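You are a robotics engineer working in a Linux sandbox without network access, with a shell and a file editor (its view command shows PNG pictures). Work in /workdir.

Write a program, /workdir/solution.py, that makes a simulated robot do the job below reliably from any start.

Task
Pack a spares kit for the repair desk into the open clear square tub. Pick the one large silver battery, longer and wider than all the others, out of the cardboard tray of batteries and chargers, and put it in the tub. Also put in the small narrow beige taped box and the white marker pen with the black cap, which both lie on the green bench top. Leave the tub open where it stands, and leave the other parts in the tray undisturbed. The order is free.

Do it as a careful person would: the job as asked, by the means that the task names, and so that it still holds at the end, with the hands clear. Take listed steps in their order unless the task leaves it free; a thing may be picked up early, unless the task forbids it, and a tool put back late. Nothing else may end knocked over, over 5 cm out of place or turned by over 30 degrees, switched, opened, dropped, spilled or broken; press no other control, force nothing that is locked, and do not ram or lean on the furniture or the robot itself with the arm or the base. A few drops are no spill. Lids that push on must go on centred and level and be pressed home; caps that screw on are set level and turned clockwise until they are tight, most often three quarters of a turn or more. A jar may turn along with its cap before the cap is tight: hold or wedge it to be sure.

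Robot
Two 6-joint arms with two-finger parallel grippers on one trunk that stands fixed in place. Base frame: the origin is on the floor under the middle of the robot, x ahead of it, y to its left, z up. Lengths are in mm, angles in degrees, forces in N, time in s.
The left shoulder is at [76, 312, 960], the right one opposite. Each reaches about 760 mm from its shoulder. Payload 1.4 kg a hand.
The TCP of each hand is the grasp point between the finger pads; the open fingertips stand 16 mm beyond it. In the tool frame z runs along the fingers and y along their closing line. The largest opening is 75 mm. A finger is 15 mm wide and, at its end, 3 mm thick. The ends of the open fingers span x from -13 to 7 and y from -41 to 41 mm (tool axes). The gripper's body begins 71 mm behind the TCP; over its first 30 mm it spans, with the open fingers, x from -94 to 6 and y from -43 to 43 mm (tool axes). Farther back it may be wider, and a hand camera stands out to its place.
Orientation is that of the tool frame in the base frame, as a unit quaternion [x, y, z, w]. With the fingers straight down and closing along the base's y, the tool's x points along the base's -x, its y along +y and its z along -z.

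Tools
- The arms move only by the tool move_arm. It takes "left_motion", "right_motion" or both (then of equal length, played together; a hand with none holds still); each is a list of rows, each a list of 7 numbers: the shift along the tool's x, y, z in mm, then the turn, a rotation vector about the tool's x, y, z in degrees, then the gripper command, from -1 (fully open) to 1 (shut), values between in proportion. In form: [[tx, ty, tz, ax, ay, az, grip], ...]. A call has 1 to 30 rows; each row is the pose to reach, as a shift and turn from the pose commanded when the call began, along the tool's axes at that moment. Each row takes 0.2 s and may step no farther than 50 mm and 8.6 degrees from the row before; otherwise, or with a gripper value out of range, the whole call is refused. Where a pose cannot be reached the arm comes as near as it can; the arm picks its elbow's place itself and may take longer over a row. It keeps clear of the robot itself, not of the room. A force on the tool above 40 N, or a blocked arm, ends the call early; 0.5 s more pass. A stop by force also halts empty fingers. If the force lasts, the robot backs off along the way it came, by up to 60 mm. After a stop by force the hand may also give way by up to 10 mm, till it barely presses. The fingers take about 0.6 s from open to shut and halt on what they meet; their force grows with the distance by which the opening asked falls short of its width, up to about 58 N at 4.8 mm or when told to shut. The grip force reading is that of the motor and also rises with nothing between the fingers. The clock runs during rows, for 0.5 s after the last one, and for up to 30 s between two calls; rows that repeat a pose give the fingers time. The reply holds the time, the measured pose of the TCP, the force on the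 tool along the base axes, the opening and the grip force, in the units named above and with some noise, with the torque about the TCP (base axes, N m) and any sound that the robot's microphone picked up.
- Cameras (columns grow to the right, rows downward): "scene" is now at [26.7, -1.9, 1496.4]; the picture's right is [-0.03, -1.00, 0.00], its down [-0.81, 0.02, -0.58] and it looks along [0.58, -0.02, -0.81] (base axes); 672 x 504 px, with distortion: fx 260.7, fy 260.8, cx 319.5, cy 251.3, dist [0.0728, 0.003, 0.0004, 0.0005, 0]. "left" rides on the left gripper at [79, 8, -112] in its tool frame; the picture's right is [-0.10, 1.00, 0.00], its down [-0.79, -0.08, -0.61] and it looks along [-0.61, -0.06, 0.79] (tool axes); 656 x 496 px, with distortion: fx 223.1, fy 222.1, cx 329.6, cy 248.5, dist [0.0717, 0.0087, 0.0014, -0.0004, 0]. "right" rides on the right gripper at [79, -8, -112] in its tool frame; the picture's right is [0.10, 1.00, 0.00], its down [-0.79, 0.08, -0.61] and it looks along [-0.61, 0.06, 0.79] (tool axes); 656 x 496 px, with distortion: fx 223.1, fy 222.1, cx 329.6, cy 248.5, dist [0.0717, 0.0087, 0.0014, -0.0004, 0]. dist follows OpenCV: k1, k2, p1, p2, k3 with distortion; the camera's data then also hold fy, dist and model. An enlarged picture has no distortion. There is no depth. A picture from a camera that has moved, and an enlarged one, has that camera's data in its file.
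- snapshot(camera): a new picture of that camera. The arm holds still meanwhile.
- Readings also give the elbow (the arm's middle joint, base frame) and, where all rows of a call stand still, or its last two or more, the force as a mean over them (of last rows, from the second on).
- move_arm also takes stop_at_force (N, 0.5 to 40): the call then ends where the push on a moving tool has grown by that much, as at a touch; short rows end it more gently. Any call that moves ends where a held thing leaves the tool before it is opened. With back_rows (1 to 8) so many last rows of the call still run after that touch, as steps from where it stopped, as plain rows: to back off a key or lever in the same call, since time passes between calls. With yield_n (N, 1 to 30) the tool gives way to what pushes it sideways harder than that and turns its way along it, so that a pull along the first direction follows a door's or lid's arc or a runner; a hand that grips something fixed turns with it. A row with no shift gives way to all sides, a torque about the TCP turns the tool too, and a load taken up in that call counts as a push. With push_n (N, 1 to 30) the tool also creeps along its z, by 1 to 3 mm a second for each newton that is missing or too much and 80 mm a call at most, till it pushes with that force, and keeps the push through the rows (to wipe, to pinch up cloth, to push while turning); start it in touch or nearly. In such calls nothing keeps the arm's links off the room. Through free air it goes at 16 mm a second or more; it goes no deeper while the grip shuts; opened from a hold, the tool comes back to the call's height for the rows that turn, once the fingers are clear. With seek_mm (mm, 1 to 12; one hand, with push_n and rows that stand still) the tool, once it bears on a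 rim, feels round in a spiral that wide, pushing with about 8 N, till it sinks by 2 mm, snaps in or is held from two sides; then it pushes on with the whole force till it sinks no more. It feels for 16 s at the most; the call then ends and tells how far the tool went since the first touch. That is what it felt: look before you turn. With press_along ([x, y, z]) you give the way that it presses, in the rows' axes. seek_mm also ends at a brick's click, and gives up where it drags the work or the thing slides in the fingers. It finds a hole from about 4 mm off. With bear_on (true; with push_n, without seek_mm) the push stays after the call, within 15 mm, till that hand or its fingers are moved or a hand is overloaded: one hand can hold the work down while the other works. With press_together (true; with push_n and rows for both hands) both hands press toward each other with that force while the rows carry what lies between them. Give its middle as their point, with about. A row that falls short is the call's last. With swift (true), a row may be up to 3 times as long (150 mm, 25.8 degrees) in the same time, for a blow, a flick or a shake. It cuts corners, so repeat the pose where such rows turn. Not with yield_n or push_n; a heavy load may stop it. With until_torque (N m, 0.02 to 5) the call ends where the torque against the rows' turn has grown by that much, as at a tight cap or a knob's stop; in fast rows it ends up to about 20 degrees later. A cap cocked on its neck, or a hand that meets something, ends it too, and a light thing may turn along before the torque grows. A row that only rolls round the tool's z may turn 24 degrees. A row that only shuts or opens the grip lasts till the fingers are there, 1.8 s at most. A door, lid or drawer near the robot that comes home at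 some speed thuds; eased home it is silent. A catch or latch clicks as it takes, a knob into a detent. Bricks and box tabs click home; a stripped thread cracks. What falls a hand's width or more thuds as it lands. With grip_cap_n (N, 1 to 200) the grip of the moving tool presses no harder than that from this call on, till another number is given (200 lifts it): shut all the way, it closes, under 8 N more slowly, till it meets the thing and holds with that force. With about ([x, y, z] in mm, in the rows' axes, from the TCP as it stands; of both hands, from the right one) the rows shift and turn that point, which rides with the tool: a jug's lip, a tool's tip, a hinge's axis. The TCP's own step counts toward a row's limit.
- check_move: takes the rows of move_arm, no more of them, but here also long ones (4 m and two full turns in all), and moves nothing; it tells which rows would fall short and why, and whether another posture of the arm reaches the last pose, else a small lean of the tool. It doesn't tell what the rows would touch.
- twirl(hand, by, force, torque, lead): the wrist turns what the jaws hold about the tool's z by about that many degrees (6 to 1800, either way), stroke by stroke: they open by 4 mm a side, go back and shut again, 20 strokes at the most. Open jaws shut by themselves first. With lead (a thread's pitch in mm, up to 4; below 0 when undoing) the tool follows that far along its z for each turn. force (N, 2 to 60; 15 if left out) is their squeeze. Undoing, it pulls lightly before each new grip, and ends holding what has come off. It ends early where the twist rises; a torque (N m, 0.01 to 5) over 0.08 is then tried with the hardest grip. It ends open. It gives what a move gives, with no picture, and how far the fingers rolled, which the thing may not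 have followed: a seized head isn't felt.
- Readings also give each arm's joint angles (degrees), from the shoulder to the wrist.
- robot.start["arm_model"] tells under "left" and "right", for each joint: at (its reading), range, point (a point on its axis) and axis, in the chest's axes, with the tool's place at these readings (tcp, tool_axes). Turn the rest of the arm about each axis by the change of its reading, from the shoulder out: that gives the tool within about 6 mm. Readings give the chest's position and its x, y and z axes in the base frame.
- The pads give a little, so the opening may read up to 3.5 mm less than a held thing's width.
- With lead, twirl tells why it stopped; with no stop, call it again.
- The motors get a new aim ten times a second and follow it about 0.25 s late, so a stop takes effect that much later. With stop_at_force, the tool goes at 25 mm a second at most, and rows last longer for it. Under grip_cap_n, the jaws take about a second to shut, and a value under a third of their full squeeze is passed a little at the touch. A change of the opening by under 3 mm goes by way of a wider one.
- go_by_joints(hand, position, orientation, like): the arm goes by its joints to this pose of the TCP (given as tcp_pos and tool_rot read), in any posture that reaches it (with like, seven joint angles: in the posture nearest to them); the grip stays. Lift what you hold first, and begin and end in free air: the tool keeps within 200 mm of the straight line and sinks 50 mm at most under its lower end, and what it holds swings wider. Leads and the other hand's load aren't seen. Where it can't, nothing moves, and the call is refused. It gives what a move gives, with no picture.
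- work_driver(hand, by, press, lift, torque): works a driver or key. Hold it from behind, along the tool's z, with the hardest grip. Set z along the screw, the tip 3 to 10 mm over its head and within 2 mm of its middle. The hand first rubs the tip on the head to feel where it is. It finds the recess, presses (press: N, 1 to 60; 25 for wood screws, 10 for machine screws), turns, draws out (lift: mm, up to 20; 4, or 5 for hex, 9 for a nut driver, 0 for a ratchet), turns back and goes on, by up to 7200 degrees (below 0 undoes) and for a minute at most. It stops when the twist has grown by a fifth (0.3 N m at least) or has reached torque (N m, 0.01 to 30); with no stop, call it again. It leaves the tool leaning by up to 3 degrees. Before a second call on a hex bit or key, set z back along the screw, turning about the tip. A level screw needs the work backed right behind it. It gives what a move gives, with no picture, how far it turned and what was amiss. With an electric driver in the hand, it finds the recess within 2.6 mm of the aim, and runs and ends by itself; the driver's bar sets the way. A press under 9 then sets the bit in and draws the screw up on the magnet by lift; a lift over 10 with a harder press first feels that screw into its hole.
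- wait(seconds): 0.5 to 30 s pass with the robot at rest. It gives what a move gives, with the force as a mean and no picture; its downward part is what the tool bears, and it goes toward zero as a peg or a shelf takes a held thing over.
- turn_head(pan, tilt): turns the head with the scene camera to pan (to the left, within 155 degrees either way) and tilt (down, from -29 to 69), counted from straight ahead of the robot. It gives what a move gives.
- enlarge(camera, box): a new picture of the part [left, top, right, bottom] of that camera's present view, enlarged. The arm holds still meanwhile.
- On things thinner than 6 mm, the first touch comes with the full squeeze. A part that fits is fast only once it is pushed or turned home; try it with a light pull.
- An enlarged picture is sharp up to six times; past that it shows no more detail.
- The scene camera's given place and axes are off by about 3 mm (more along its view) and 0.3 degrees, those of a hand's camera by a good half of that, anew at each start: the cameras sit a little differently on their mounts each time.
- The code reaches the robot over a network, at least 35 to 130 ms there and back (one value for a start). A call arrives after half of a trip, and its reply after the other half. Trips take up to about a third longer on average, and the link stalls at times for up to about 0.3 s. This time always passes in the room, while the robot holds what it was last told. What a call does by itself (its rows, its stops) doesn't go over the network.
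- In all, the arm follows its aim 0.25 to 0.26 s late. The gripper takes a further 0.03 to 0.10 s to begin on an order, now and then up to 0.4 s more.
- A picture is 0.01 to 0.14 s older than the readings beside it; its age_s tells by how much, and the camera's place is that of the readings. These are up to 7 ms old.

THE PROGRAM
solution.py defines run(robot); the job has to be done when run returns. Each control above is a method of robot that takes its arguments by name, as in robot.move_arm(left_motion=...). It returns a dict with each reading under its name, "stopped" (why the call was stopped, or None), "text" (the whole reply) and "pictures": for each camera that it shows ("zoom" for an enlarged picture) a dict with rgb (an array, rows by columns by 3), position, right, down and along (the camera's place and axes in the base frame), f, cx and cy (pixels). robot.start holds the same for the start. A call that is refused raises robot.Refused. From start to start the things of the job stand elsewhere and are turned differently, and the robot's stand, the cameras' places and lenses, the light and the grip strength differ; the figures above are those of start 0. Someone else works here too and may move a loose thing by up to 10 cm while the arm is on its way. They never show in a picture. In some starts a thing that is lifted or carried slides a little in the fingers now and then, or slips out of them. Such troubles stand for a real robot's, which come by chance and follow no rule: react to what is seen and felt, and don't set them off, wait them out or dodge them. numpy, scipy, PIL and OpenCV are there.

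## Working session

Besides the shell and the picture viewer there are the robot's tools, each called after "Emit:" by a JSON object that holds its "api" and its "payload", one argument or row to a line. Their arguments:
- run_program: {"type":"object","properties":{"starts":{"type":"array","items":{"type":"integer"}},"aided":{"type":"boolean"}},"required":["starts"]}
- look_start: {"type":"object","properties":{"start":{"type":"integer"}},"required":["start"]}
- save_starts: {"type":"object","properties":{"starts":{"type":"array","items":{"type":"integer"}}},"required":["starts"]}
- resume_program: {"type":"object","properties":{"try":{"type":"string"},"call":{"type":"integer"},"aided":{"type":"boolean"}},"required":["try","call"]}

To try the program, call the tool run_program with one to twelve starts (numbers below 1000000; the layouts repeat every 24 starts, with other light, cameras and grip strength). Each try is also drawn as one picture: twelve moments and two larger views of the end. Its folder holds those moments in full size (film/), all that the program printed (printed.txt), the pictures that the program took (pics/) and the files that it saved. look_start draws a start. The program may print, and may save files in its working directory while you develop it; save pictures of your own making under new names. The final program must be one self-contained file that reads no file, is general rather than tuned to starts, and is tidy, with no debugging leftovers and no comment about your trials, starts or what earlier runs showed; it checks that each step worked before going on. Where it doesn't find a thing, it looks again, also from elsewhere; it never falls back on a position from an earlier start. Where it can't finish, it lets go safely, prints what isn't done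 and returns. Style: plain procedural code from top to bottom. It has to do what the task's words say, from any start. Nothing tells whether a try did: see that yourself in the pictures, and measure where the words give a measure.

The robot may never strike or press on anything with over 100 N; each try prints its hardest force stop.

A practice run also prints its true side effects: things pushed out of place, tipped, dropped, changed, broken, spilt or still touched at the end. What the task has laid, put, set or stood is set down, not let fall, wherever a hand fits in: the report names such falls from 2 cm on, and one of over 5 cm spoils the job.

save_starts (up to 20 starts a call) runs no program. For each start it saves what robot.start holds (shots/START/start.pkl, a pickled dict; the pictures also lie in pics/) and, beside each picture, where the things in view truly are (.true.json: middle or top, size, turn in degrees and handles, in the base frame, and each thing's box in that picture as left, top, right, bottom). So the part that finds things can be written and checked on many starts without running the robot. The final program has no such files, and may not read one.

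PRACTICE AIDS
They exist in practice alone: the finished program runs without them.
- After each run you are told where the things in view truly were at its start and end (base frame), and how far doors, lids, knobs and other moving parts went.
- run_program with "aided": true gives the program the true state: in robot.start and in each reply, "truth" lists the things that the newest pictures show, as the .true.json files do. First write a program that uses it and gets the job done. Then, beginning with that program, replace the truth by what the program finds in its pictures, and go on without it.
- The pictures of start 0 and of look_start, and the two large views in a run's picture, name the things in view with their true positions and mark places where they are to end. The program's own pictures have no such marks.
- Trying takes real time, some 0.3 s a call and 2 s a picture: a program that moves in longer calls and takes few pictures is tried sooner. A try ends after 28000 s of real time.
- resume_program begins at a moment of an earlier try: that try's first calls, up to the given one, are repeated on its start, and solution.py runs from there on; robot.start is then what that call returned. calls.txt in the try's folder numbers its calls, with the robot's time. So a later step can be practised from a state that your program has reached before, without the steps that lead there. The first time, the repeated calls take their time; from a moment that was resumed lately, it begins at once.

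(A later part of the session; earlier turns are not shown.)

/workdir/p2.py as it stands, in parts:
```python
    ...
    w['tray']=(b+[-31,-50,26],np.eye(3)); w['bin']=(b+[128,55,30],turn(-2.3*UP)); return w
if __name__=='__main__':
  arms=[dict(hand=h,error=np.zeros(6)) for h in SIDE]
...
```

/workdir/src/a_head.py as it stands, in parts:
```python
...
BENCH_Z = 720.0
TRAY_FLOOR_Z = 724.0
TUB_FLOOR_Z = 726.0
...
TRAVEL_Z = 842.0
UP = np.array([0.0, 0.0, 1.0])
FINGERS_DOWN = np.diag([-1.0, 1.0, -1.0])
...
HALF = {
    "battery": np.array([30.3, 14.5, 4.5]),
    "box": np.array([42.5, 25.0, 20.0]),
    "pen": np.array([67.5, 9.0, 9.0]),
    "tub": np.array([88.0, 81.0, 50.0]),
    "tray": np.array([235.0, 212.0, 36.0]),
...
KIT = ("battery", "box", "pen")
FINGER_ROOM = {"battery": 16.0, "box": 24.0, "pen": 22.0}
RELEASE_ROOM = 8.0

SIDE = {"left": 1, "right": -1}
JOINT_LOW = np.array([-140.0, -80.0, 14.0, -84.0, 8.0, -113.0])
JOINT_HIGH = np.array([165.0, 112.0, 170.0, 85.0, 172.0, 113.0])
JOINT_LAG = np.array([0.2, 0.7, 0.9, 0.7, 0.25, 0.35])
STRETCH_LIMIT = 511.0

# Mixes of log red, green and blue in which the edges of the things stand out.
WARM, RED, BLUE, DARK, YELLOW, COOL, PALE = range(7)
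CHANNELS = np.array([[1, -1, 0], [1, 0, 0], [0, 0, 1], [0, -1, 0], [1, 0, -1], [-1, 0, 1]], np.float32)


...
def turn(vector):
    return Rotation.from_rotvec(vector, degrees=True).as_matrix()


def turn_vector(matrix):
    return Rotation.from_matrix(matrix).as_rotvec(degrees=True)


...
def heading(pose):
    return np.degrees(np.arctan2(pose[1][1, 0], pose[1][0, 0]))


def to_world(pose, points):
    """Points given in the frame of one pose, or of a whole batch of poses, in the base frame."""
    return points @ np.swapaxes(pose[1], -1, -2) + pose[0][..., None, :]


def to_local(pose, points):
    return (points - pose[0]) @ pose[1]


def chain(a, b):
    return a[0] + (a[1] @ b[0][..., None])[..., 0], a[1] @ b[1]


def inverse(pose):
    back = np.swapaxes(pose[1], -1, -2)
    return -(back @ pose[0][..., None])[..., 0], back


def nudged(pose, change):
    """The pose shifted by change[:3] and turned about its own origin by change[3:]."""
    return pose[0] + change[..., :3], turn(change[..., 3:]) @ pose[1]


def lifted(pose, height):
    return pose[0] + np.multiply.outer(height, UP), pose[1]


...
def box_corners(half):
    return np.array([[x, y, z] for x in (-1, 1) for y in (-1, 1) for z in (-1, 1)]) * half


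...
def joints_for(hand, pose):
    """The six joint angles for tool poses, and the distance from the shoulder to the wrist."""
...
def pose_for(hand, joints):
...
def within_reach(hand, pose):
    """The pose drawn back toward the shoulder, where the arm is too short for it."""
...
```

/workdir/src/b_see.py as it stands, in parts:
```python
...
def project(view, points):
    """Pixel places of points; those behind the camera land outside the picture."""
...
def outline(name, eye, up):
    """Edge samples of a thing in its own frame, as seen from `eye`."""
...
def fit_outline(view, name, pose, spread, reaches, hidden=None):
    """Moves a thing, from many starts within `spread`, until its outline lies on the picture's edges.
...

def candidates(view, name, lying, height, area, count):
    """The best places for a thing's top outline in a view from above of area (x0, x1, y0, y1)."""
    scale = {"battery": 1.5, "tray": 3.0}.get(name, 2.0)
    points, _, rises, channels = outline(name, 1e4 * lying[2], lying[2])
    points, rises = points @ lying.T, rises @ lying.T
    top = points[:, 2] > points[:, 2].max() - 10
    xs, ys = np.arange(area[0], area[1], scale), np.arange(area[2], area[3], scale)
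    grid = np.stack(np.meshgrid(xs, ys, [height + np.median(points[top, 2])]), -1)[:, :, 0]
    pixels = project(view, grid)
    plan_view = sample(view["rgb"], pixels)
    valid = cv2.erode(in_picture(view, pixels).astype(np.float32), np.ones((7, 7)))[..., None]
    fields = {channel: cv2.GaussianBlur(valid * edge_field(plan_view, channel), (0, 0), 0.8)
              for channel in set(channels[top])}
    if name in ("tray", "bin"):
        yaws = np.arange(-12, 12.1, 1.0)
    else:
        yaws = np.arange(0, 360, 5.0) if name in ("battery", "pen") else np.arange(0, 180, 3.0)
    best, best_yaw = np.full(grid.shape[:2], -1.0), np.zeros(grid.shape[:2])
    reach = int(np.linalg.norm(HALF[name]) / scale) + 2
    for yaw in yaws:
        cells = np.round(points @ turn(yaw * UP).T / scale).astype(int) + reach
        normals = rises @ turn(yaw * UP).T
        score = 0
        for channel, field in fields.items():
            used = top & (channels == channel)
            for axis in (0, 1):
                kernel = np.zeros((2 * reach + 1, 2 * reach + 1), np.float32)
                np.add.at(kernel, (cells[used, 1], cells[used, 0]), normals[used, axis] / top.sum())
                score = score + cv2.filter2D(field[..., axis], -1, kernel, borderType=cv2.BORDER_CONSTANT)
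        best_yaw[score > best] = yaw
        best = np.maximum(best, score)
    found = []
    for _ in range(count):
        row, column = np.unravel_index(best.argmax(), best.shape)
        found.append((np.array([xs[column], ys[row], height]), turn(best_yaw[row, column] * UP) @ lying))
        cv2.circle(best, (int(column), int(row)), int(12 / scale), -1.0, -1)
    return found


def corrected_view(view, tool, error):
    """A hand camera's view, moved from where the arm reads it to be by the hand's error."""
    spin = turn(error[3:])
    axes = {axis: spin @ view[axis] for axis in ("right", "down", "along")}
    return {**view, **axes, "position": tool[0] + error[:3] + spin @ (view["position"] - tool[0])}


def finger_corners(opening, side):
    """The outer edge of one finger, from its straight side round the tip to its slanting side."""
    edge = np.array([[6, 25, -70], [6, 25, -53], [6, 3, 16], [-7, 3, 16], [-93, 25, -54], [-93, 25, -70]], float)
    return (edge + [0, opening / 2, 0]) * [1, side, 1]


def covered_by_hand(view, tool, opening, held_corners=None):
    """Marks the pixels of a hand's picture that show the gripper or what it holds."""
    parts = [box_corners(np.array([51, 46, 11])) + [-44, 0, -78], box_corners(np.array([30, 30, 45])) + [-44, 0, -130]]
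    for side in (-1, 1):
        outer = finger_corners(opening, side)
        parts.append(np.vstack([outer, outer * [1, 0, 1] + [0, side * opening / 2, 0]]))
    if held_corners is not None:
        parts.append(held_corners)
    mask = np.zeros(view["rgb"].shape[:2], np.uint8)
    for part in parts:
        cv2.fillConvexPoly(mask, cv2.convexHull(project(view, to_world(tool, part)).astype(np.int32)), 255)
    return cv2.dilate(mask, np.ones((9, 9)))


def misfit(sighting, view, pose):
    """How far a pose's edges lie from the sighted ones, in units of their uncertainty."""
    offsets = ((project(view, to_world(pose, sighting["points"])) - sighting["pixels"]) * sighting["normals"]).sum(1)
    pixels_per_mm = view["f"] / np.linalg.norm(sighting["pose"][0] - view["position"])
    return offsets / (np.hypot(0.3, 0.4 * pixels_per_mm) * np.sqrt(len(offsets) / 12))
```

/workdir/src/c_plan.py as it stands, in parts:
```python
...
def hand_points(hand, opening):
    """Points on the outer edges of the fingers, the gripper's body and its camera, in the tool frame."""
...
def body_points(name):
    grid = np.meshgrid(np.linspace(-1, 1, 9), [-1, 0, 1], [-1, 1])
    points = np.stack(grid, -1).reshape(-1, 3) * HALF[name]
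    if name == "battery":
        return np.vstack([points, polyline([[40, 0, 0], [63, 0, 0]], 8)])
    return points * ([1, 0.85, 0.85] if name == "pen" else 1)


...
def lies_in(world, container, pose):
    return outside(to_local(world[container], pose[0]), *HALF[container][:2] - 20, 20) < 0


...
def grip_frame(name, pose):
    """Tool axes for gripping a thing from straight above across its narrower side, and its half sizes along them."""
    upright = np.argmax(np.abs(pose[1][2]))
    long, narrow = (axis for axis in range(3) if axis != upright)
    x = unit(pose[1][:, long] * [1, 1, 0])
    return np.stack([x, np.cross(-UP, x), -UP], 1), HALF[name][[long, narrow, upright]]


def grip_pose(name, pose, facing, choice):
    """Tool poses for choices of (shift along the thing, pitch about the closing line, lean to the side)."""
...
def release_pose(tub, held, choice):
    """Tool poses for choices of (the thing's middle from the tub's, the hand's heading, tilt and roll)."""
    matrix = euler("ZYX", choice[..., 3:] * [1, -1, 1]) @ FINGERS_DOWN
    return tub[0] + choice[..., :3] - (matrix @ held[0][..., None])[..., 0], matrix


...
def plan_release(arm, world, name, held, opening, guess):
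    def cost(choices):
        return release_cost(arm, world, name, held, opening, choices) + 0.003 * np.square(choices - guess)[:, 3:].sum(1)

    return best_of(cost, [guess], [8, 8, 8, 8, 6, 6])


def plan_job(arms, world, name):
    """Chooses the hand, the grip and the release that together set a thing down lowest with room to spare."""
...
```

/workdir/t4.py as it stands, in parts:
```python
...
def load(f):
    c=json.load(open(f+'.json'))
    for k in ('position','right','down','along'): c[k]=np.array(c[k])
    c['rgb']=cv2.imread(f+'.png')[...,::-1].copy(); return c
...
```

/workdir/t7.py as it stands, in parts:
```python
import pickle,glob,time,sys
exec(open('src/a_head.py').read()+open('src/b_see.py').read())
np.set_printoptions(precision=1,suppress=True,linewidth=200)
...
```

```bash
cd /workdir && python3 - <<'E'
s=open('src/b_see.py').read()
s=s.replace('''def candidates(view, name, lying, height, area, count):
    """The best places for a thing's top outline in a view from above of area (x0, x1, y0, y1)."""''','''def candidates(view, name, lying, height, area, yaws):
    """The best places for a thing's top outline in a view from above of area (x0, x1, y0, y1)."""''')
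a=s.index('    if name in ("tray", "bin"):\n        yaws'); b=s.index('    best, best_yaw =')
s=s[:a]+s[b:]
s=s.replace("    for _ in range(count):\n        row,","    for _ in range(3):\n        row,")
a=s.index('def corrected_view'); b=s.index('def finger_corners')
s=s[:a]+'''def moved_view(view, motion):
    axes = {axis: motion[1] @ view[axis] for axis in ("right", "down", "along")}
    return {**view, **axes, "position": motion[0] + motion[1] @ view["position"]}


'''+s[b:]
open('src/b_see.py','w').write(s)
s=open('src/a_head.py').read()
s=s.replace('''RELEASE_ROOM = 8.0
''','''RELEASE_ROOM = 8.0
GRIP_FORCE = 35.0
GOOD_MATCH = {"battery": 0.72, "box": 0.62, "pen": 0.62, "tub": 0.32, "tray": 0.55, "bin": 0.5}
HEADINGS = {
    "battery": np.arange(0, 360, 5.0),
    "box": np.arange(0, 180, 4.0),
    "pen": np.arange(0, 360, 4.0),
    "tub": np.arange(0, 180, 3.0),
    "tray": np.arange(-12, 12.1, 1.0),
    "bin": np.arange(-20, 20.1, 2.0),
}
''')
open('src/a_head.py','w').write(s)
E
cat > src/d_act.py <<'E'
# ---------------------------------------------------------------- moving

class Trouble(Exception):
    """A step did not work out as it should."""


def take_reading(arm, reply):
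    hand = arm["hand"]
    arm["read"] = np.array(reply[hand + "_tcp_pos"], float), Rotation.from_quat(reply[hand + "_tool_rot"]).as_matrix()
    arm["width"] = reply[hand + "_gripper_width"]


def tool_pose(arm):
    """Where the tool truly is, as far as its camera has shown."""
    return nudged(arm["read"], arm["error"])


def steps_between(a, b, step, turn_step):
    change = np.concatenate([b[0] - a[0], turn_vector(b[1] @ a[1].T)])
    count = int(max(np.linalg.norm(change[:3]) / step, np.linalg.norm(change[3:]) / turn_step)) + 1
    return [nudged(a, change * k / count) for k in range(1, count + 1)]


def send(robot, arm, aims):
    grip = float(np.clip(1 - arm["opening"] / 37.5, -1, 1))
    for first in range(0, len(aims), 30):
        part = aims[first:first + 30]
        steps = [chain(inverse(arm["aim"]), aim) for aim in part]
        rows = [shift.tolist() + turn_vector(spin).tolist() + [grip] for shift, spin in steps]
        reply = robot.move_arm(**{arm["hand"] + "_motion": rows}, grip_cap_n=GRIP_FORCE)
        take_reading(arm, reply)
        arm["aim"] = arm["read"] if reply["stopped"] else part[-1]
        if reply["stopped"]:
            raise Trouble(f"the {arm['hand']} arm stopped: {reply['stopped']}")


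def follow(robot, arm, path):
    """Goes through poses, as the arm reads them, leading each joint by what friction makes it lag."""
    hand = arm["hand"]
    joints, lead = joints_for(hand, arm["read"])[0], np.zeros(6)
    aims = [arm["aim"]]
    for pose in path:
        previous, joints = joints, joints_for(hand, within_reach(hand, pose))[0]
        lead = np.clip(lead + 2 * (joints - previous), -JOINT_LAG, JOINT_LAG)
        aims += steps_between(aims[-1], pose_for(hand, joints + lead), 48, 8.3)
    send(robot, arm, aims[1:])


def move_straight(robot, arm, goal, step):
    """Returns by how much the tool misses the goal."""
    follow(robot, arm, steps_between(arm["read"], nudged(goal, -arm["error"]), step, 5))
    return tool_pose(arm)[0] - goal[0]


def set_opening(robot, arm, opening):
    arm["opening"] = opening
    send(robot, arm, [arm["aim"]] * 2)


def aloft(arm, pose):
    """The pose raised until the hand and what it holds pass over everything."""
    points = np.vstack([hand_points(arm["hand"], 75), arm["load"]])
    return lifted(pose, max(0.0, TRAVEL_Z - to_world(pose, points)[:, 2].min()))


def rise(robot, arm):
    move_straight(robot, arm, aloft(arm, tool_pose(arm)), 12)


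def travel(robot, arm, goal):
    """Goes by the joints to the place above the goal."""
    hand = arm["hand"]
    end = within_reach(hand, nudged(aloft(arm, goal), -arm["error"]))
    first, last = joints_for(hand, arm["read"])[0], joints_for(hand, end)[0]
    count = int(np.linalg.norm((last - first) / [3.5, 5, 7, 7, 7, 7])) + 3
    eased = (1 - np.cos(np.pi * np.arange(1, count + 1) / count)) / 2
    follow(robot, arm, [aloft(arm, pose_for(hand, first + part * (last - first))) for part in eased[:-1]] + [end])


def park(robot, arm):
    """Takes the arm out of the scene camera's way. Afterwards its commanded pose is known exactly."""
    side = SIDE[arm["hand"]]
    pose = np.array([220.0, 25.0 + 525.0 * side, 1000.0]), turn(40 * side * UP) @ FINGERS_DOWN
    if "aim" in arm:
        travel(robot, arm, nudged(pose, arm["error"]))
    take_reading(arm, robot.go_by_joints(hand=arm["hand"], position=pose[0].tolist(),
                                         orientation=Rotation.from_matrix(pose[1]).as_quat().tolist()))
    arm["aim"] = pose


# ---------------------------------------------------------------- looking

def best_match(sightings):
    return max(sightings, key=lambda sighting: sighting["match"])


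def hand_view(robot, arm):
    """A picture from the hand with the camera in the tool frame, and the pixels that the gripper covers."""
    view = moved_view(robot.snapshot(camera=arm["hand"])["pictures"][arm["hand"]], inverse(arm["read"]))
    view["fields"] = {}
    return view


def zoom_on(robot, scene, middle, half):
    pixels = project(scene, box_corners(np.array([half, half, 0])) + [*middle, BENCH_Z])
    size = scene["rgb"].shape[1::-1]
    box = [*np.clip(pixels.min(0), 0, size), *np.clip(pixels.max(0), 0, size)]
    return robot.enlarge(camera="scene", box=[int(edge) for edge in box])["pictures"]["zoom"]


def find(view, name, hidden=None):
    """The best sighting of a thing at rest anywhere in the view."""
    rests = [np.eye(3)] + ([turn([90, 0, 0]), turn([0, 90, 0])] if name == "box" else [])
    sightings = []
    for lying in rests:
        height = (TRAY_FLOOR_Z if name in ("battery", "bin") else BENCH_Z) + np.abs(lying[2]) @ HALF[name]
        sightings += [fit_outline(view, name, pose, [3, 3, 0, 0, 0, 3], [6, 3], hidden)
                      for pose in candidates(view, name, lying, height, view["area"], HEADINGS[name])]
    return best_match(sightings)


def survey(robot, packed):
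    """Poses of all things that the scene camera finds. `packed` holds poses in the tub's frame."""
    world = {}
    for pan, tilt, half in ((8, 57, 290), (-10, 48, 380), (28, 66, 340)):
        robot.turn_head(pan=pan, tilt=tilt)
        scene = robot.snapshot(camera="scene")["pictures"]["scene"]
        for middle, names in (((550, 370), ("tray", "bin", "battery")), ((560, -90), ("tub", "box", "pen", "battery"))):
            view = zoom_on(robot, scene, middle, half)
            view["area"] = (230, 900, middle[1] - half - 40, middle[1] + half + 40)
            for name in names:
                if name not in world:
                    sighting = find(view, name)
                    if sighting["match"] > GOOD_MATCH[name]:
                        world[name] = sighting["pose"]
        if "tub" in world:
            for name, pose in packed.items():
                if name not in world or lies_in(world, "tub", world[name]):
                    world[name] = pose
        if len(world) == len(HALF):
            break
    return world


def locate(arm, view, name, expected, doubt):
    """Corrects the hand's error by a picture of a thing, and returns the thing's refined pose.

    `doubt` scales how far both may be off. A thing that is not about where it was is trouble.
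    """
    hidden = covered_by_hand(view, arm["width"], arm["load"])
    placed = moved_view(view, tool_pose(arm))
    if name == "tub":
        reaches = [int(50 * doubt), int(25 * doubt), 8, 4]
        sighting = fit_outline(placed, name, expected, doubt * np.array([10, 10, 7, 3, 3, 3]), reaches, hidden)
    else:
        x, y, z = expected[0]
        far = HALF[name][0] + 50
        poses = candidates(placed, name, expected[1], z, (x - far, x + far, y - far, y + far), np.arange(-16, 17, 4.0))
        sighting = best_match(fit_outline(placed, name, pose, [4, 4, 6, 3, 3, 3], [12, 5, 3], hidden)
                              for pose in poses + [expected])
    if sighting["match"] < 0.85 * GOOD_MATCH[name]:
        raise Trouble(f"the {arm['hand']} hand's camera does not show the {name} where it was")
    spread = np.concatenate([doubt * np.array([7, 7, 6, 3, 3, 3]), [2, 2, 0.7, 1, 1, 1]])

    def residuals(change):
        seen = moved_view(view, nudged(arm["read"], arm["error"] + change[:6]))
        return np.concatenate([misfit(sighting, seen, nudged(expected, change[6:])), change / spread])

    solved = least_squares(residuals, np.zeros(12))
    if solved.cost > 14:
        raise Trouble(f"the {name} has moved")
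    arm["error"] = arm["error"] + solved.x[:6]
    return nudged(expected, solved.x[6:])


def pose_in_hand(arm, view, name, held):
    """The held thing's pose in the tool frame, as it may slide and swing between the pads."""
    sighting = fit_outline(view, name, held, [7, 1.5, 5, 1, 8, 1.5], [30, 12, 4], covered_by_hand(view, arm["width"]))
    return sighting["pose"] if sighting["match"] > 0.75 * GOOD_MATCH[name] else held


# ---------------------------------------------------------------- the job

def check_hold(arm, name, width):
    if not width - 6 < arm["width"] < width + 5:
        raise Trouble(f"the {name} is not between the fingers")


def pick(robot, world, name, plan):
    """Grips a thing where it lies and returns its pose in the tool frame."""
    arm, half = plan["arm"], grip_frame(name, world[name])[1]
    depth = min(2 * half[2], 26.0)
    arm["opening"] = 2 * half[1] + FINGER_ROOM[name]
    travel(robot, arm, grip_pose(name, world[name], plan["facing"], plan["grip"]))
    for doubt, height in ((1.0, depth + 35), (0.5, depth + 12)):
        world[name] = locate(arm, hand_view(robot, arm), name, world[name], doubt)
        grip = grip_pose(name, world[name], plan["facing"], plan["grip"])
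        miss = move_straight(robot, arm, lifted(grip, height), 15)
    miss = move_straight(robot, arm, (grip[0] - miss * [0.7, 0.7, 0] - 4 * UP, grip[1]), 6)
    if np.linalg.norm(miss) > 13:
        raise Trouble(f"the fingers did not get down round the {name}")
    set_opening(robot, arm, 0)
    check_hold(arm, name, 2 * half[1])
    square = grip_pose(name, world[name], plan["facing"], plan["grip"] * [1, 1, 0])
    return to_local(tool_pose(arm), world[name][0]) * [1, 0, 1], square[1].T @ world[name][1]


def place(robot, world, name, plan, held):
    """Carries the held thing into the tub, lets go of it there and returns where it should come to rest."""
    arm, choice, half = plan["arm"], plan["release"], grip_frame(name, world[name])[1]
    opening = 2 * half[1] + RELEASE_ROOM
    arm["load"] = to_world(held, body_points(name))
    rise(robot, arm)
    check_hold(arm, name, 2 * half[1])
    ahead = turn(choice[3] * UP)
    goal = world["tub"][0] + ahead @ [-30, 0, 115], ahead @ turn([0, -25, 0]) @ FINGERS_DOWN
    for doubt in (1.0, 0.5):
        travel(robot, arm, goal)
        check_hold(arm, name, 2 * half[1])
        view = hand_view(robot, arm)
        held = pose_in_hand(arm, view, name, held)
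        arm["load"] = to_world(held, body_points(name))
        world["tub"] = locate(arm, view, "tub", world["tub"], doubt)
        choice = plan_release(arm, world, name, held, opening, choice)[1]
        goal = release_pose(world["tub"], held, choice)
    trim = np.zeros(3)
    for height in (60.0, 25.0, 0.0):
        miss = move_straight(robot, arm, (goal[0] + trim + height * UP, goal[1]), 8)
        check_hold(arm, name, 2 * half[1])
        if height > 0 and np.linalg.norm(miss) > 13:
            raise Trouble(f"the {name} met something on the way into the tub")
        trim = -0.7 * miss * [1, 1, 0]
    let_go = chain(tool_pose(arm), held)
    set_opening(robot, arm, opening)
    arm["load"] = np.zeros((0, 3))
    rise(robot, arm)
    return let_go


def run(robot):
    arms = [{"hand": hand, "error": np.zeros(6), "opening": 75.0, "load": np.zeros((0, 3))} for hand in ("right", "left")]
    for arm in arms:
        park(robot, arm)
    packed = {}
    for _ in range(7):
        world = survey(robot, packed)
        waiting = [name for name in KIT if name in world and not lies_in(world, "tub", world[name])]
        if not waiting:
            break
        name = waiting[0]
        plan = plan_job(arms, world, name)
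        arm = plan["arm"]
        try:
            pose = place(robot, world, name, plan, pick(robot, world, name, plan))
            packed[name] = np.array([*pose[0][:2], min(pose[0][2], TUB_FLOOR_Z + HALF[name][2] + 8 * len(packed))]), turn(heading(pose) * UP)
        except Trouble as trouble:
            print(trouble)
            if arm["opening"] == 0 and arm["width"] > 10:
                return
            arm["load"] = np.zeros((0, 3))
            rise(robot, arm)
        park(robot, arm)
E
python3 - <<'E'
s=open('/workdir/src/b_see.py').read()
s=s.replace("def covered_by_hand(view, tool, opening, held_corners=None):","def covered_by_hand(view, opening, load=()):").replace('''    if held_corners is not None:
        parts.append(held_corners)''','''    if len(load):
        parts.append(load)''').replace("project(view, to_world(tool, part))","project(view, part)")
open('/workdir/src/b_see.py','w').write(s)
E
cat > src/e_debug.py <<'E'


# ---- debug
import pickle, traceback, time
np.set_printoptions(precision=1, suppress=True, linewidth=220)
_L = []; _D = []; _T = {}; _N = {'battery':'large battery','box':'narrow taped box','pen':'marker pen','tub':'clear kit tub'}
def _log(*a): _L.append(' '.join(str(x) for x in a))
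def _p(pose): return f'{pose[0]} h{heading(pose):.0f}'
def _v(view): return {k: v for k, v in view.items() if k != 'fields'}
def _wrap(name, after):
    f = globals()[name]
    def g(*a, **k):
        r = f(*a, **k); after(r, *a, **k); return r
    globals()[name] = g
_S = {}
_wrap('best_match', lambda r, *a: _S.update(s=r))
_wrap('fit_outline', lambda r, *a: _S.update(s=r))
_wrap('least_squares', lambda r, *a, **k: _S.update(c=r.cost))
_wrap('find', lambda r, v, n, *a: (_log(' find', n, f"{r['match']:.2f}", _p(r['pose'])), _D.append(dict(kind='find', name=n, view=_v(v), pose=r['pose'], match=r['match']))))
_wrap('plan_job', lambda r, a, w, n, *x: r and _log('PLAN', n, r['arm']['hand'], r['facing'], f"{r['cost']:.0f}", r['grip'], r['release']))
_wrap('plan_release', lambda r, *a: _log(' replan', f'{r[0]:.0f}', r[1]))
_wrap('move_straight', lambda r, ro, arm, goal, *a: _log(f'  #{ro.n} mv', goal[0], 'miss', r, 'dq', joints_for(arm['hand'], arm['read'])[0] - joints_for(arm['hand'], arm['aim'])[0], 'F', ro.last[arm['hand'] + '_force'], 'w', arm['width']))
_wrap('set_opening', lambda r, ro, arm, o: _log(f'  #{ro.n} open', o, '->', arm['width'], ro.last[arm['hand'] + '_finger_force'], 'tool', tool_pose(arm)[0]))
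_wrap('pose_in_hand', lambda r, arm, v, n, h: (_log(' inhand', n, f"{_S['s']['match']:.2f}", h[0], '->', _S['s']['pose'][0], turn_vector(_S['s']['pose'][1] @ h[1].T)), _D.append(dict(kind='inhand', name=n, view=_v(v), pose=_S['s']['pose'], match=_S['s']['match'], start=h, arm=dict(arm)))))
_locate = locate
def locate(arm, view, name, expected, *a):
    before = dict(arm); _S['c'] = -1; r = expected
    try:
        r = _locate(arm, view, name, expected, *a); return r
    finally:
        s = _S['s']; _log(' locate', name, f"{s['match']:.2f} cost {_S['c']:.1f} err", arm['error'], 'd', arm['error'] - before['error'])
        _D.append(dict(kind='locate', name=name, view=_v(moved_view(view, tool_pose(before))), raw=_v(view), pose=s['pose'], match=s['match'], start=expected, arm=before, args=a))
class _R:
    def __init__(s, r): s.r = r; s.n = 0; s.start = r.start; s.Refused = r.Refused
    def __getattr__(s, k):
        def g(**kw):
            s.n += 1; r = getattr(s.r, k)(**kw)
            if 'left_force' in r or 'right_force' in r: s.last = r
            if r.get('stopped') or 'sound' in r['text'] or 'reach' in r['text']: _log('   !!', s.n, k, r.get('stopped'), '|', ' / '.join(l for l in r['text'].split('\n') if not l.startswith(('left_', 'right_', 'chest', 'head', 'time')))[:260])
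            for t in r.get('truth') or []:
                n = t['name']
                if n in _N.values():
                    cur = np.r_[t['centre'], t['yaw'], t.get('tilt') or 0]
                    if n not in _T or np.abs(cur - _T[n]).max() > 1.5: _log('   truth', s.n, n, cur); _T[n] = cur
            return r
        return g
_run = run; _print = print
def print(*a): _log('>>', *a); _print(*a)
def run(robot):
    try: _run(_R(robot))
    except Exception: print(traceback.format_exc()[-900:])
    open('log.txt', 'w').write('\n'.join(_L) + '\n'); pickle.dump(_D, open('data.pkl', 'wb'))
E
cat > build.sh <<'E'
cd /workdir; cat src/a_head.py src/b_see.py src/c_plan.py src/d_act.py > lib.py; if [ "$1" = final ]; then cp lib.py solution.py; else cat lib.py src/e_debug.py > solution.py; fi; python3 -c "import solution"
E
sh build.sh
```

```text
(no output)
```

Emit:
{"api": "run_program", "payload": {
  "starts": [0],
  "aided": true
}}

```text
start 0: the program ran to its end; ended at 261 s after 105 calls; force stops 0; side effects: marker is still touched; picture: runs/006_start0/film.png
truly, at the start (base frame, mm): large battery middle [570.0, 355.0, 731.0], turned -92.0 degrees; clear kit tub middle [553.0, -5.0, 770.0], turned 85.0 degrees; narrow taped box middle [524.0, -165.0, 740.0], turned -51.0 degrees; marker pen middle [379.0, -17.0, 729.0], turned -16.0 degrees; kit leaflet middle [357.0, 478.0, 753.0], its own corners [[387.0, 520.0, 752.0], [333.0, 524.0, 752.0], [327.0, 436.0, 752.0], [381.0, 432.0, 753.0]], 100% lying open; folded leaflet middle [357.0, 469.0, 752.0], turned -178.0 degrees; folded leaflet middle [358.0, 467.0, 749.0], turned 179.0 degrees; folded leaflet middle [357.0, 472.0, 743.0], turned -177.0 degrees; fitting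 guide middle [387.0, 468.0, 756.0], its own corners [[441.0, 518.0, 734.0], [328.0, 517.0, 759.0], [330.0, 417.0, 764.0], [445.0, 419.0, 739.0]], 100% lying open; folded leaflet middle [358.0, 472.0, 740.0], turned 177.0 degrees; folded leaflet middle [357.0, 471.0, 738.0], turned 176.0 degrees; folded leaflet middle [359.0, 470.0, 732.0], turned 179.0 degrees; folded leaflet middle [357.0, 471.0, 729.0], turned -178.0 degrees; folded leaflet middle [358.0, 469.0, 728.0], turned 178.0 degrees; folded leaflet middle [357.0, 468.0, 726.0], turned 180.0 degrees; usb charger middle [441.0, 429.0, 758.0], turned -150.0 degrees
truly, at the end (base frame, mm): large battery middle [572.0, -6.0, 728.0], turned -95.0 degrees; clear kit tub middle [553.0, -5.0, 770.0], turned 85.0 degrees; narrow taped box middle [544.0, -5.0, 751.0], turned -6.0 degrees; marker pen middle [539.0, 2.0, 835.0], turned -55.0 degrees; small battery middle [507.0, 165.0, 751.0], turned 177.0 degrees; small battery middle [523.0, 172.0, 743.0], turned 140.0 degrees; small battery middle [525.0, 171.0, 735.0], turned 69.0 degrees; small battery middle [486.0, 174.0, 742.0], turned 139.0 degrees; small battery middle [467.0, 154.0, 747.0], turned -77.0 degrees; small battery middle [474.0, 162.0, 728.0], turned -1.0 degrees; small battery middle [425.0, 163.0, 732.0], turned 127.0 degrees; small battery middle [456.0, 159.0, 735.0], turned -84.0 degrees; small battery middle [448.0, 163.0, 743.0], turned -36.0 degrees; dot-marked carton bottom plain-side flap middle [679.0, 153.0, 756.0], turned to 89.9 degrees (shut 0.0, open 120.0); ring-marked carton tongue middle [728.0, 58.0, 722.0], turned to 100.0 degrees (shut 18.0, open 108.0); carton blank middle [619.0, 201.0, 746.0], turned 179.0 degrees
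truly, parts that move: dot-marked carton bottom plain-side flap turns from 0 (shut) to 120 (open) degrees: 89.9 at the start, 89.9 to 89.9 on the way, 89.9 at the end; ring-marked carton tongue turns from 18 (shut) to 108 (open) degrees: 100 at the start, 100 to 100 on the way, 100 at the end; ring-marked carton lid turns from 0 (shut) to 150 (open) degrees: 88 at the start, 88 to 88 on the way, 88 at the end; ring-marked carton seam-side flap turns from 0 (shut) to 120 (open) degrees: 92 at the start, 92 to 92 on the way, 92 at the end
the left arm stopped: stopped in row 9 (left hand): the held thing left the tool; the commanded pose is now the measured one
the box has moved
the box has moved
the pen met something on the way into the tub
```

```bash
cd /workdir && grep -v "find tray\|find bin" runs/006_start0/log.txt | sed 's/dq.*F/F/; s/  */ /g' | cut -c1-220
```

```text
 truth 1 large battery [570. 355. 731. -92. 3.]
 truth 1 clear kit tub [553. -5. 770. 85. 0.]
 truth 1 narrow taped box [ 524. -165. 740. -51. 0.]
 truth 1 marker pen [379. -17. 729. -16. 0.]
 find battery 0.87 [577.7 367.9 728.5] h-89
 find tub 0.48 [556.7 -7.4 770. ] h84
 find box 0.84 [ 528.4 -167.6 740. ] h129
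 find pen 0.78 [382.2 -17.2 729. ] h-16
PLAN battery left -1 -31 [ 3. 19.5 -9.4] [ 10.8 14.5 -42.1 -93.5 19.3 9.1]
 locate battery 0.75 cost 1.2 err [ 3.9 0.3 -1.7 0.1 -0.8 3.7] d [ 3.9 0.3 -1.7 0.1 -0.8 3.7]
 #9 mv [575.6 374.8 787.9] miss [-1.4 -0.6 -2.1] F [6.5, 1.6, 0.8] w 45.1
 locate battery 0.71 cost 0.2 err [ 5.2 -0.2 -0.7 -0.1 -1. 3.6] d [ 1.3 -0.6 1. -0.2 -0.2 -0.1]
 #11 mv [575.1 374.9 764.8] miss [-2.2 -0.4 -2.9] F [-2.5, 0.6, 1.3] w 45.1
 #12 mv [576.7 375.2 739.8] miss [ 0.2 -0.5 3.3] F [-0.6, 0.9, 3.5] w 45.2
 truth 13 large battery [575. 357. 731. -92. 3.]
 #13 open 0 -> 28.6 32.4 tool [580.4 375.6 742.4]
 !! 14 move_arm stopped in row 9 (left hand): the held thing left the tool; the commanded pose is now the measured one | left joints allow a turn about the tool's z of: [10.0, -40.0] / stopped in row 9 (left hand): the h
 truth 14 large battery [574. 356. 730. -90. 1.]
>> the left arm stopped: stopped in row 9 (left hand): the held thing left the tool; the commanded pose is now the measured one
 #15 mv [581.3 375. 866. ] miss [-1.4 -1.2 -2.7] F [-5.2, -0.5, -2.9] w 0.0
 find battery 0.83 [580.6 368.4 728.5] h-90
 find tub 0.48 [556.7 -7.4 770. ] h84
 find box 0.84 [ 528.4 -167.5 740. ] h129
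 find pen 0.78 [382.2 -17.2 729. ] h-16
PLAN battery left -1 -27 [ 3.9 13.9 -11.4] [ 8.8 17. -42. -97.9 13.9 10.7]
 locate battery 0.78 cost 0.1 err [ 4.2 -1.7 -2. 0.2 -0.7 3.1] d [-1. -1.5 -1.3 0.2 0.2 -0.5]
 #24 mv [578.4 375.1 788.2] miss [-2.2 1.2 -2.8] F [2.2, 0.5, 1.8] w 45.2
 locate battery 0.85 cost 3.8 err [ 5.2 -6.7 -2.8 2.2 -1.1 3. ] d [ 1. -5. -0.7 2. -0.4 -0.1]
 #26 mv [578.1 376.8 765.3] miss [3.1 1.9 3.1] F [-5.9, -2.4, 2.1] w 45.2
 #27 mv [575.9 375.4 740.3] miss [-1.3 -0.6 1.3] F [-7.7, -1.7, 2.4] w 45.2
 truth 28 large battery [570. 357. 729. -91. 1.]
 #28 open 0 -> 28.6 31.9 tool [574.7 373.6 740.6]
 truth 29 large battery [569. 357. 853. -91. 1.]
 #29 mv [574.7 373.6 866.7] miss [-0.5 0.9 -1.5] F [7.1, 1.8, -1.0] w 28.6
 truth 30 large battery [509. 27. 872. -99. 16.]
 truth 31 large battery [509. 26. 873. -99. 14.]
 inhand battery 0.67 [-0.2 0. 13.4] -> [-0.5 -0.5 13.4] [ 0.1 -6.4 -0.5]
 locate tub 0.63 cost 0.5 err [ 4. -3.1 -0.3 0.7 -0.4 1.8] d [-1.2 3.6 2.5 -1.4 0.7 -1.2]
 replan -36 [ 17.3 21.3 -38.4 -99.8 6.9 13.9]
 truth 32 large battery [550. 7. 842. -97. 10.]
 inhand battery 0.74 [-0.5 -0.5 13.4] -> [-2.3 -1.3 15.7] [ 0. 5.3 -0.5]
 locate tub 0.68 cost 0.2 err [ 4.1 -3. 0.3 -0. -0.2 1.9] d [ 0.2 0.2 0.6 -0.7 0.2 0.1]
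 replan -38 [ 10.9 19.3 -39.6 -97.9 11. 11.5]
 truth 34 large battery [553. -1. 779. -96. 6.]
 #34 mv [566.5 17. 805.2] miss [-6.8 3.3 -6.4] F [-3.4, 1.1, 0.5] w 28.1
 truth 35 large battery [558. -1. 742. -96. 6.]
 #35 mv [571.2 14.7 770.2] miss [-7.2 4.3 -7.7] F [1.2, -1.8, 0.6] w 28.1
 truth 36 large battery [569. -8. 731. -96. 7.]
 #36 mv [571.5 14. 745.2] miss [ 2.6 -1.7 5.1] F [-8.0, 4.9, 2.6] w 28.1
 truth 37 large battery [569. -8. 728. -95. 0.]
 #37 open 37.0 -> 37.1 0.1 tool [573.7 11.5 750.9]
 #38 mv [573.7 11.5 867.3] miss [-24.6 14.7 -10. ] F [1.3, -0.1, -1.7] w 37.1
 find battery 0.52 [524.6 285.5 728.5] h75
 find tub 0.47 [556.7 -7.4 770. ] h84
 find box 0.84 [ 528.3 -167.5 740. ] h129
 find pen 0.78 [382.2 -17.2 729. ] h-16
 find battery 0.76 [575.2 3.1 728.5] h-95
PLAN box right 1 -19 [-0.3 14.6 0. ] [ -3.6 0.7 -19.6 -5.7 23.2 0.7]
 locate box 0.83 cost 1.9 err [10.6 -1.2 -0.3 -0.3 -2.4 -2.1] d [10.6 -1.2 -0.3 -0.3 -2.4 -2.1]
 truth 48 narrow taped box [ 545. -183. 740. -50. 0.]
 #48 mv [ 527.2 -167. 812.1] miss [ 1.4 -6.2 -7.2] F [4.3, 1.1, 1.2] w 75.0
 truth 49 narrow taped box [ 570. -205. 740. -49. 0.]
 locate box 0.85 cost 103.7 err [10.6 -1.2 -0.3 -0.3 -2.4 -2.1] d [0. 0. 0. 0. 0. 0.]
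>> the box has moved
 #50 mv [ 528.6 -173.3 859.3] miss [ 2.5 -2.6 -4.4] F [6.3, 3.3, -1.5] w 75.0
 find battery 0.51 [524.8 285.4 728.5] h75
 find tub 0.47 [556.8 -7.4 770. ] h84
 find box 0.85 [ 574.4 -207.8 740. ] h131
 find pen 0.78 [382.3 -17.2 729. ] h-16
 find battery 0.76 [575.3 3.2 728.5] h-95
PLAN box right 1 -19 [-0.1 14.7 0. ] [ -3.7 0.9 -19.6 -5.8 23.4 0.8]
 locate box 0.83 cost 1.2 err [16.4 -0.6 6.7 -0.6 -3.7 -2.2] d [ 5.8 0.6 7. -0.3 -1.3 -0.1]
 #59 mv [ 573.5 -207.3 812.1] miss [-3. -1.9 -0.9] F [-2.1, 0.4, -0.8] w 75.0
 locate box 0.54 cost 39.3 err [16.4 -0.6 6.7 -0.6 -3.7 -2.2] d [0. 0. 0. 0. 0. 0.]
>> the box has moved
 #61 mv [ 570.5 -209.3 859. ] miss [0.9 0.6 2.7] F [8.1, 1.3, 1.7] w 75.0
 find battery 0.52 [524.6 285.2 728.5] h75
 find tub 0.47 [556.7 -7.4 770. ] h84
 find box 0.85 [ 574.4 -207.8 740. ] h131
 find pen 0.78 [382.2 -17.2 729. ] h-16
 find battery 0.77 [575.5 5.9 728.5] h-95
PLAN box right 1 -19 [ 0.1 14.8 0. ] [ -3.6 0.8 -19.6 -5.8 23.5 0.8]
 locate box 0.85 cost 2.2 err [ 8. -3.5 -2.3 -0. -3. -2. ] d [-8.4 -3. -9. 0.6 0.7 0.2]
 #70 mv [ 574.5 -206.9 812.3] miss [4.2 2.4 4.8] F [-9.9, -2.3, 0.7] w 75.0
 locate box 0.85 cost 0.3 err [ 8.3 -3.2 -0.3 0.1 -2.9 -2. ] d [0.3 0.3 2. 0.2 0.1 0. ]
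 #72 mv [ 574.4 -207. 789.2] miss [-1.9 -0.1 -3.9] F [-12.8, -2.9, 1.2] w 75.0
 #73 mv [ 575.7 -206.9 747.2] miss [-3. -0.1 -5.1] F [6.7, 1.5, -0.9] w 75.0
 #74 open 0 -> 48.1 32.7 tool [ 573.5 -207.4 740.6]
 truth 75 narrow taped box [ 570. -206. 879. -49. 3.]
 #75 mv [ 573.5 -207.4 862.9] miss [-4.3 -0.9 6.9] F [4.5, 0.8, 0.6] w 48.1
 truth 76 narrow taped box [516. 4. 886. -7. 10.]
 inhand box 0.70 [-1. 0. 0.8] -> [-3. -0. 3.4] [ 0.1 -1.1 0.1]
 locate tub 0.58 cost 1.2 err [ 4.7 3.5 4.6 2.1 -2.7 -2.1] d [-3.5 6.7 5. 2. 0.1 -0.1]
 replan -19 [ -4.6 -0. -19.3 -5.7 23.2 1.2]
 truth 78 narrow taped box [530. -13. 861. -5. 9.]
 inhand box 0.71 [-3. -0. 3.4] -> [-3.3 -0.2 4.5] [ 0.1 -0.1 0.1]
 locate tub 0.52 cost 0.2 err [ 3.7 4.2 3.8 2. -2.6 -2. ] d [-1.1 0.8 -0.8 -0.1 0.1 0.1]
 replan -19 [ -4.9 -0. -19.4 -5.7 23. 1.2]
 truth 80 narrow taped box [537. -9. 806. -5. 8.]
 #80 mv [547.6 -7.7 813.4] miss [-7.6 -4.2 -5.3] F [-3.1, -2.0, 0.1] w 48.1
 truth 81 narrow taped box [545. -5. 780. -6. 9.]
 #81 mv [552.9 -4.7 778.4] miss [-2.2 -1.6 3.8] F [-4.6, -1.3, 1.1] w 48.1
 truth 82 large battery [572. -6. 728. -95. 0.]
 truth 82 narrow taped box [544. -5. 751. -6. 8.]
 #82 mv [549.1 -6.5 753.4] miss [-0.8 0.3 0.5] F [4.5, 2.7, 2.2] w 48.3
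 truth 83 narrow taped box [544. -5. 751. -6. 10.]
 #83 open 58.0 -> 58.1 0.1 tool [545.4 -7.2 742.6]
 #84 mv [545.4 -7.2 859.5] miss [-13.9 -8. 4.1] F [8.1, 4.9, -1.6] w 58.1
 find battery 0.52 [524.5 285.2 728.5] h75
 find tub 0.45 [556.6 -7.4 770. ] h84
 find box 0.54 [546.7 -7.9 762.5] h67
 find pen 0.78 [382.1 -17.2 729. ] h-16
 find battery 0.63 [733.9 55.4 728.5] h-80
PLAN pen left -1 7 [ 0.9 23.3 -0.2] [ 0. 0. 6.3 -54.7 23.3 0. ]
 locate pen 0.84 cost 0.2 err [ 3.1 -1.1 2.8 0.5 -0.7 1.8] d [-1.1 1.9 2.5 0.5 -0.4 -0.1]
 #95 mv [378.7 -16.3 790.3] miss [-1.6 2.4 -1.7] F [-1.3, 1.8, 2.3] w 40.0
 locate pen 0.84 cost 0.5 err [ 3.7 -1. 0.4 0.4 -1.1 1.9] d [ 0.6 0.1 -2.4 -0.1 -0.4 0. ]
 #97 mv [378.5 -16.4 767.4] miss [-1. 0.3 0.6] F [-0.4, 0.7, 2.3] w 40.0
 #98 mv [379.2 -16.6 733.4] miss [-0.7 0.4 5.4] F [-5.0, 4.2, 6.3] w 40.0
 truth 99 marker pen [380. -20. 729. -17. 0.]
 #99 open 0 -> 15.8 33.8 tool [383.7 -19.8 739.2]
 truth 100 marker pen [380. -19. 850. -17. 0.]
 #100 mv [383.7 -19.8 861. ] miss [ 0.1 0.4 -0.4] F [0.5, -0.1, -1.9] w 15.8
 truth 101 marker pen [532. 16. 877. -55. 1.]
 inhand pen 0.64 [6.3 0. 8.2] -> [ 3.6 -1.5 11.5] [-0.1 -1.1 -0.6]
 locate tub 0.68 cost 0.2 err [ 3.2 -2.8 -0.7 -0.9 -0.6 1.6] d [-0.5 -1.8 -1.1 -1.3 0.5 -0.3]
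 replan 8 [ -0.6 -0.4 6.5 -57.6 22.3 6.1]
 truth 103 marker pen [539. 5. 855. -55. 7.]
 inhand pen 0.62 [ 3.6 -1.5 11.5] -> [ 3.3 -1.6 12.6] [ 0. -0.2 0.1]
 locate tub 0.66 cost 0.3 err [ 4.3 -1.2 -0.3 -1. -0.8 1.7] d [ 1.1 1.6 0.5 -0.1 -0.2 0.2]
 replan 8 [ -0.6 -0.4 6.6 -57.8 22.1 6.8]
 truth 105 marker pen [539. 2. 835. -55. 8.]
 #105 mv [554.9 -6.7 849.6] miss [-10.4 6.6 -4.6] F [-1.7, 1.7, 0.5] w 15.8
>> the pen met something on the way into the tub
```

View /workdir/runs/006_start0/film.png

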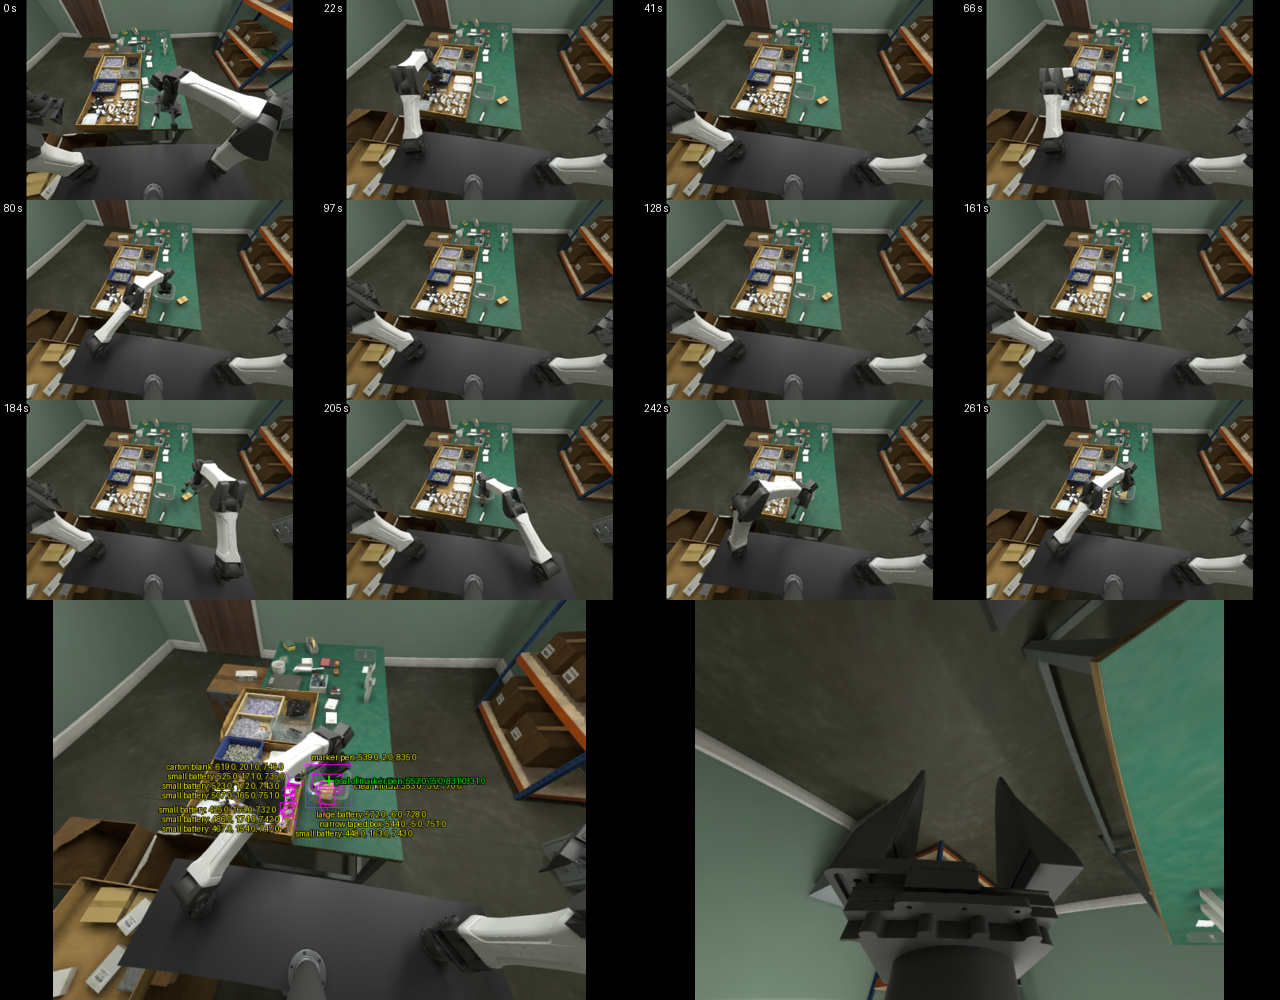

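```bash
cd /workdir && grep " mv " runs/006_start0/log.txt | sed 's/mv.*miss/miss/; s/F .*//; s/  */ /g' ; cat > show.py <<'E'
import sys,pickle
from lib import *
np.set_printoptions(precision=1,suppress=True,linewidth=200)
def draw(d,size=480,pose=None,half=None):
    v=d['view']; n=d['name']; pose=pose or d['pose']
    U=project(v,to_world(pose,outline(n,to_local(pose,v['position']),pose[1][2])[0]))
    lo,hi=np.clip(U.min(0),0,[656,496]),np.clip(U.max(0),0,[656,496]); c=(lo+hi)/2; h=half or max((hi-lo).max()/2*1.25,45); k=size/2/h
    im=cv2.warpAffine(v['rgb'][...,::-1],np.array([[k,0,size/2-k*c[0]],[0,k,size/2-k*c[1]]]),(size,size),flags=cv2.INTER_CUBIC)
    for u in (U-c)*k+size/2: cv2.circle(im,(int(u[0]*8),int(u[1]*8)),9,(0,0,255),-1,shift=3)
    cv2.putText(im,f"{d['kind']} {n} {d['match']:.2f} {d.get('tag','')}",(3,14),0,0.5,(0,255,255),1); return im
def sheet(ims,nc=4):
    while len(ims)%nc: ims.append(ims[0]*0)
    cv2.imwrite('v/a.png',np.vstack([np.hstack(ims[i:i+nc]) for i in range(0,len(ims),nc)]))
if __name__=='__main__':
    D=pickle.load(open(f'runs/{sys.argv[1]}/data.pkl','rb'))
    sheet([draw(d,400) for d in D if any(a in d['kind']+':'+d['name'] for a in sys.argv[2:])])
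E
python3 show.py 006_start0 locate:box locate:battery inhand
```

```text
 #9 miss [-1.4 -0.6 -2.1] dq [ 0.2 -0.7 -0.4 0.4 0.1 0.3] 
 #11 miss [-2.2 -0.4 -2.9] dq [ 0.1 -0.6 -0.5 0.6 -0.2 -0.2] 
 #12 miss [ 0.2 -0.5 3.3] dq [ 0.1 -1. 0.2 1.2 0. 0.4] 
 #15 miss [-1.4 -1.2 -2.7] dq [ 0.1 1. 0.9 -0.4 0.1 0.1] 
 #24 miss [-2.2 1.2 -2.8] dq [-0. -1. 0.4 -0.3 0.3 -0.4] 
 #26 miss [3.1 1.9 3.1] dq [ 0.1 -1. 1. 0.1 0.4 0.2] 
 #27 miss [-1.3 -0.6 1.3] dq [-0.2 -1.2 -0.2 0.4 0.2 -0.3] 
 #29 miss [-0.5 0.9 -1.5] dq [-0.1 0.9 0.8 -0.6 0.1 0.1] 
 #34 miss [-6.8 3.3 -6.4] dq [ 0.3 0.5 -1.9 1.6 0.3 -0.3] 
 #35 miss [-7.2 4.3 -7.7] dq [ 0.2 -0.6 0.4 -0. 0. 0.2] 
 #36 miss [ 2.6 -1.7 5.1] dq [-0.2 0. -1.5 0.9 -0.2 -0. ] 
 #38 miss [-24.6 14.7 -10. ] dq [-0.3 1. 0.6 -0.2 -0.1 -0.2] 
 #48 miss [ 1.4 -6.2 -7.2] dq [-0.7 -0.2 -0.2 -0.4 1. 0.1] 
 #50 miss [ 2.5 -2.6 -4.4] dq [-0.3 1.9 -0.2 -0.4 0.3 -0.2] 
 #59 miss [-3. -1.9 -0.9] dq [-0. -0.9 1.6 -0.6 0. -0. ] 
 #61 miss [0.9 0.6 2.7] dq [ 0.1 0.9 -1.4 0.8 0.3 0.1] 
 #70 miss [4.2 2.4 4.8] dq [-0. -1.3 1. -0.1 -0.3 -0.3] 
 #72 miss [-1.9 -0.1 -3.9] dq [ 0.1 -1.4 1.3 -0.9 -0.5 0. ] 
 #73 miss [-3. -0.1 -5.1] dq [-0. -0.7 0.3 0. -0.2 -0. ] 
 #75 miss [-4.3 -0.9 6.9] dq [-0. 1.6 -2.4 1. -0.1 -0. ] 
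 #80 miss [-7.6 -4.2 -5.3] dq [ 0.3 -1. 0.9 0. 0.4 0.3] 
 #81 miss [-2.2 -1.6 3.8] dq [ 0.2 -0.6 -0.1 0.8 0.3 0.2] 
 #82 miss [-0.8 0.3 0.5] dq [-0. -1.4 0.4 0. 0.2 0.1] 
 #84 miss [-13.9 -8. 4.1] dq [-0.1 1.1 -0.8 0. -0.1 -0.1] 
 #95 miss [-1.6 2.4 -1.7] dq [ 0.1 -0.7 -0.5 0.8 0.2 -0. ] 
 #97 miss [-1. 0.3 0.6] dq [-0.1 -1.1 0.2 0.1 0.3 0.1] 
 #98 miss [-0.7 0.4 5.4] dq [ 0.2 -1.6 0.3 1.3 0.2 -0. ] 
 #100 miss [ 0.1 0.4 -0.4] dq [-0.1 1. 0.5 -0.2 -0.2 -0.3] 
 #105 miss [-10.4 6.6 -4.6] dq [-0.2 0. -1.5 1.5 -0.3 0.2] 
```

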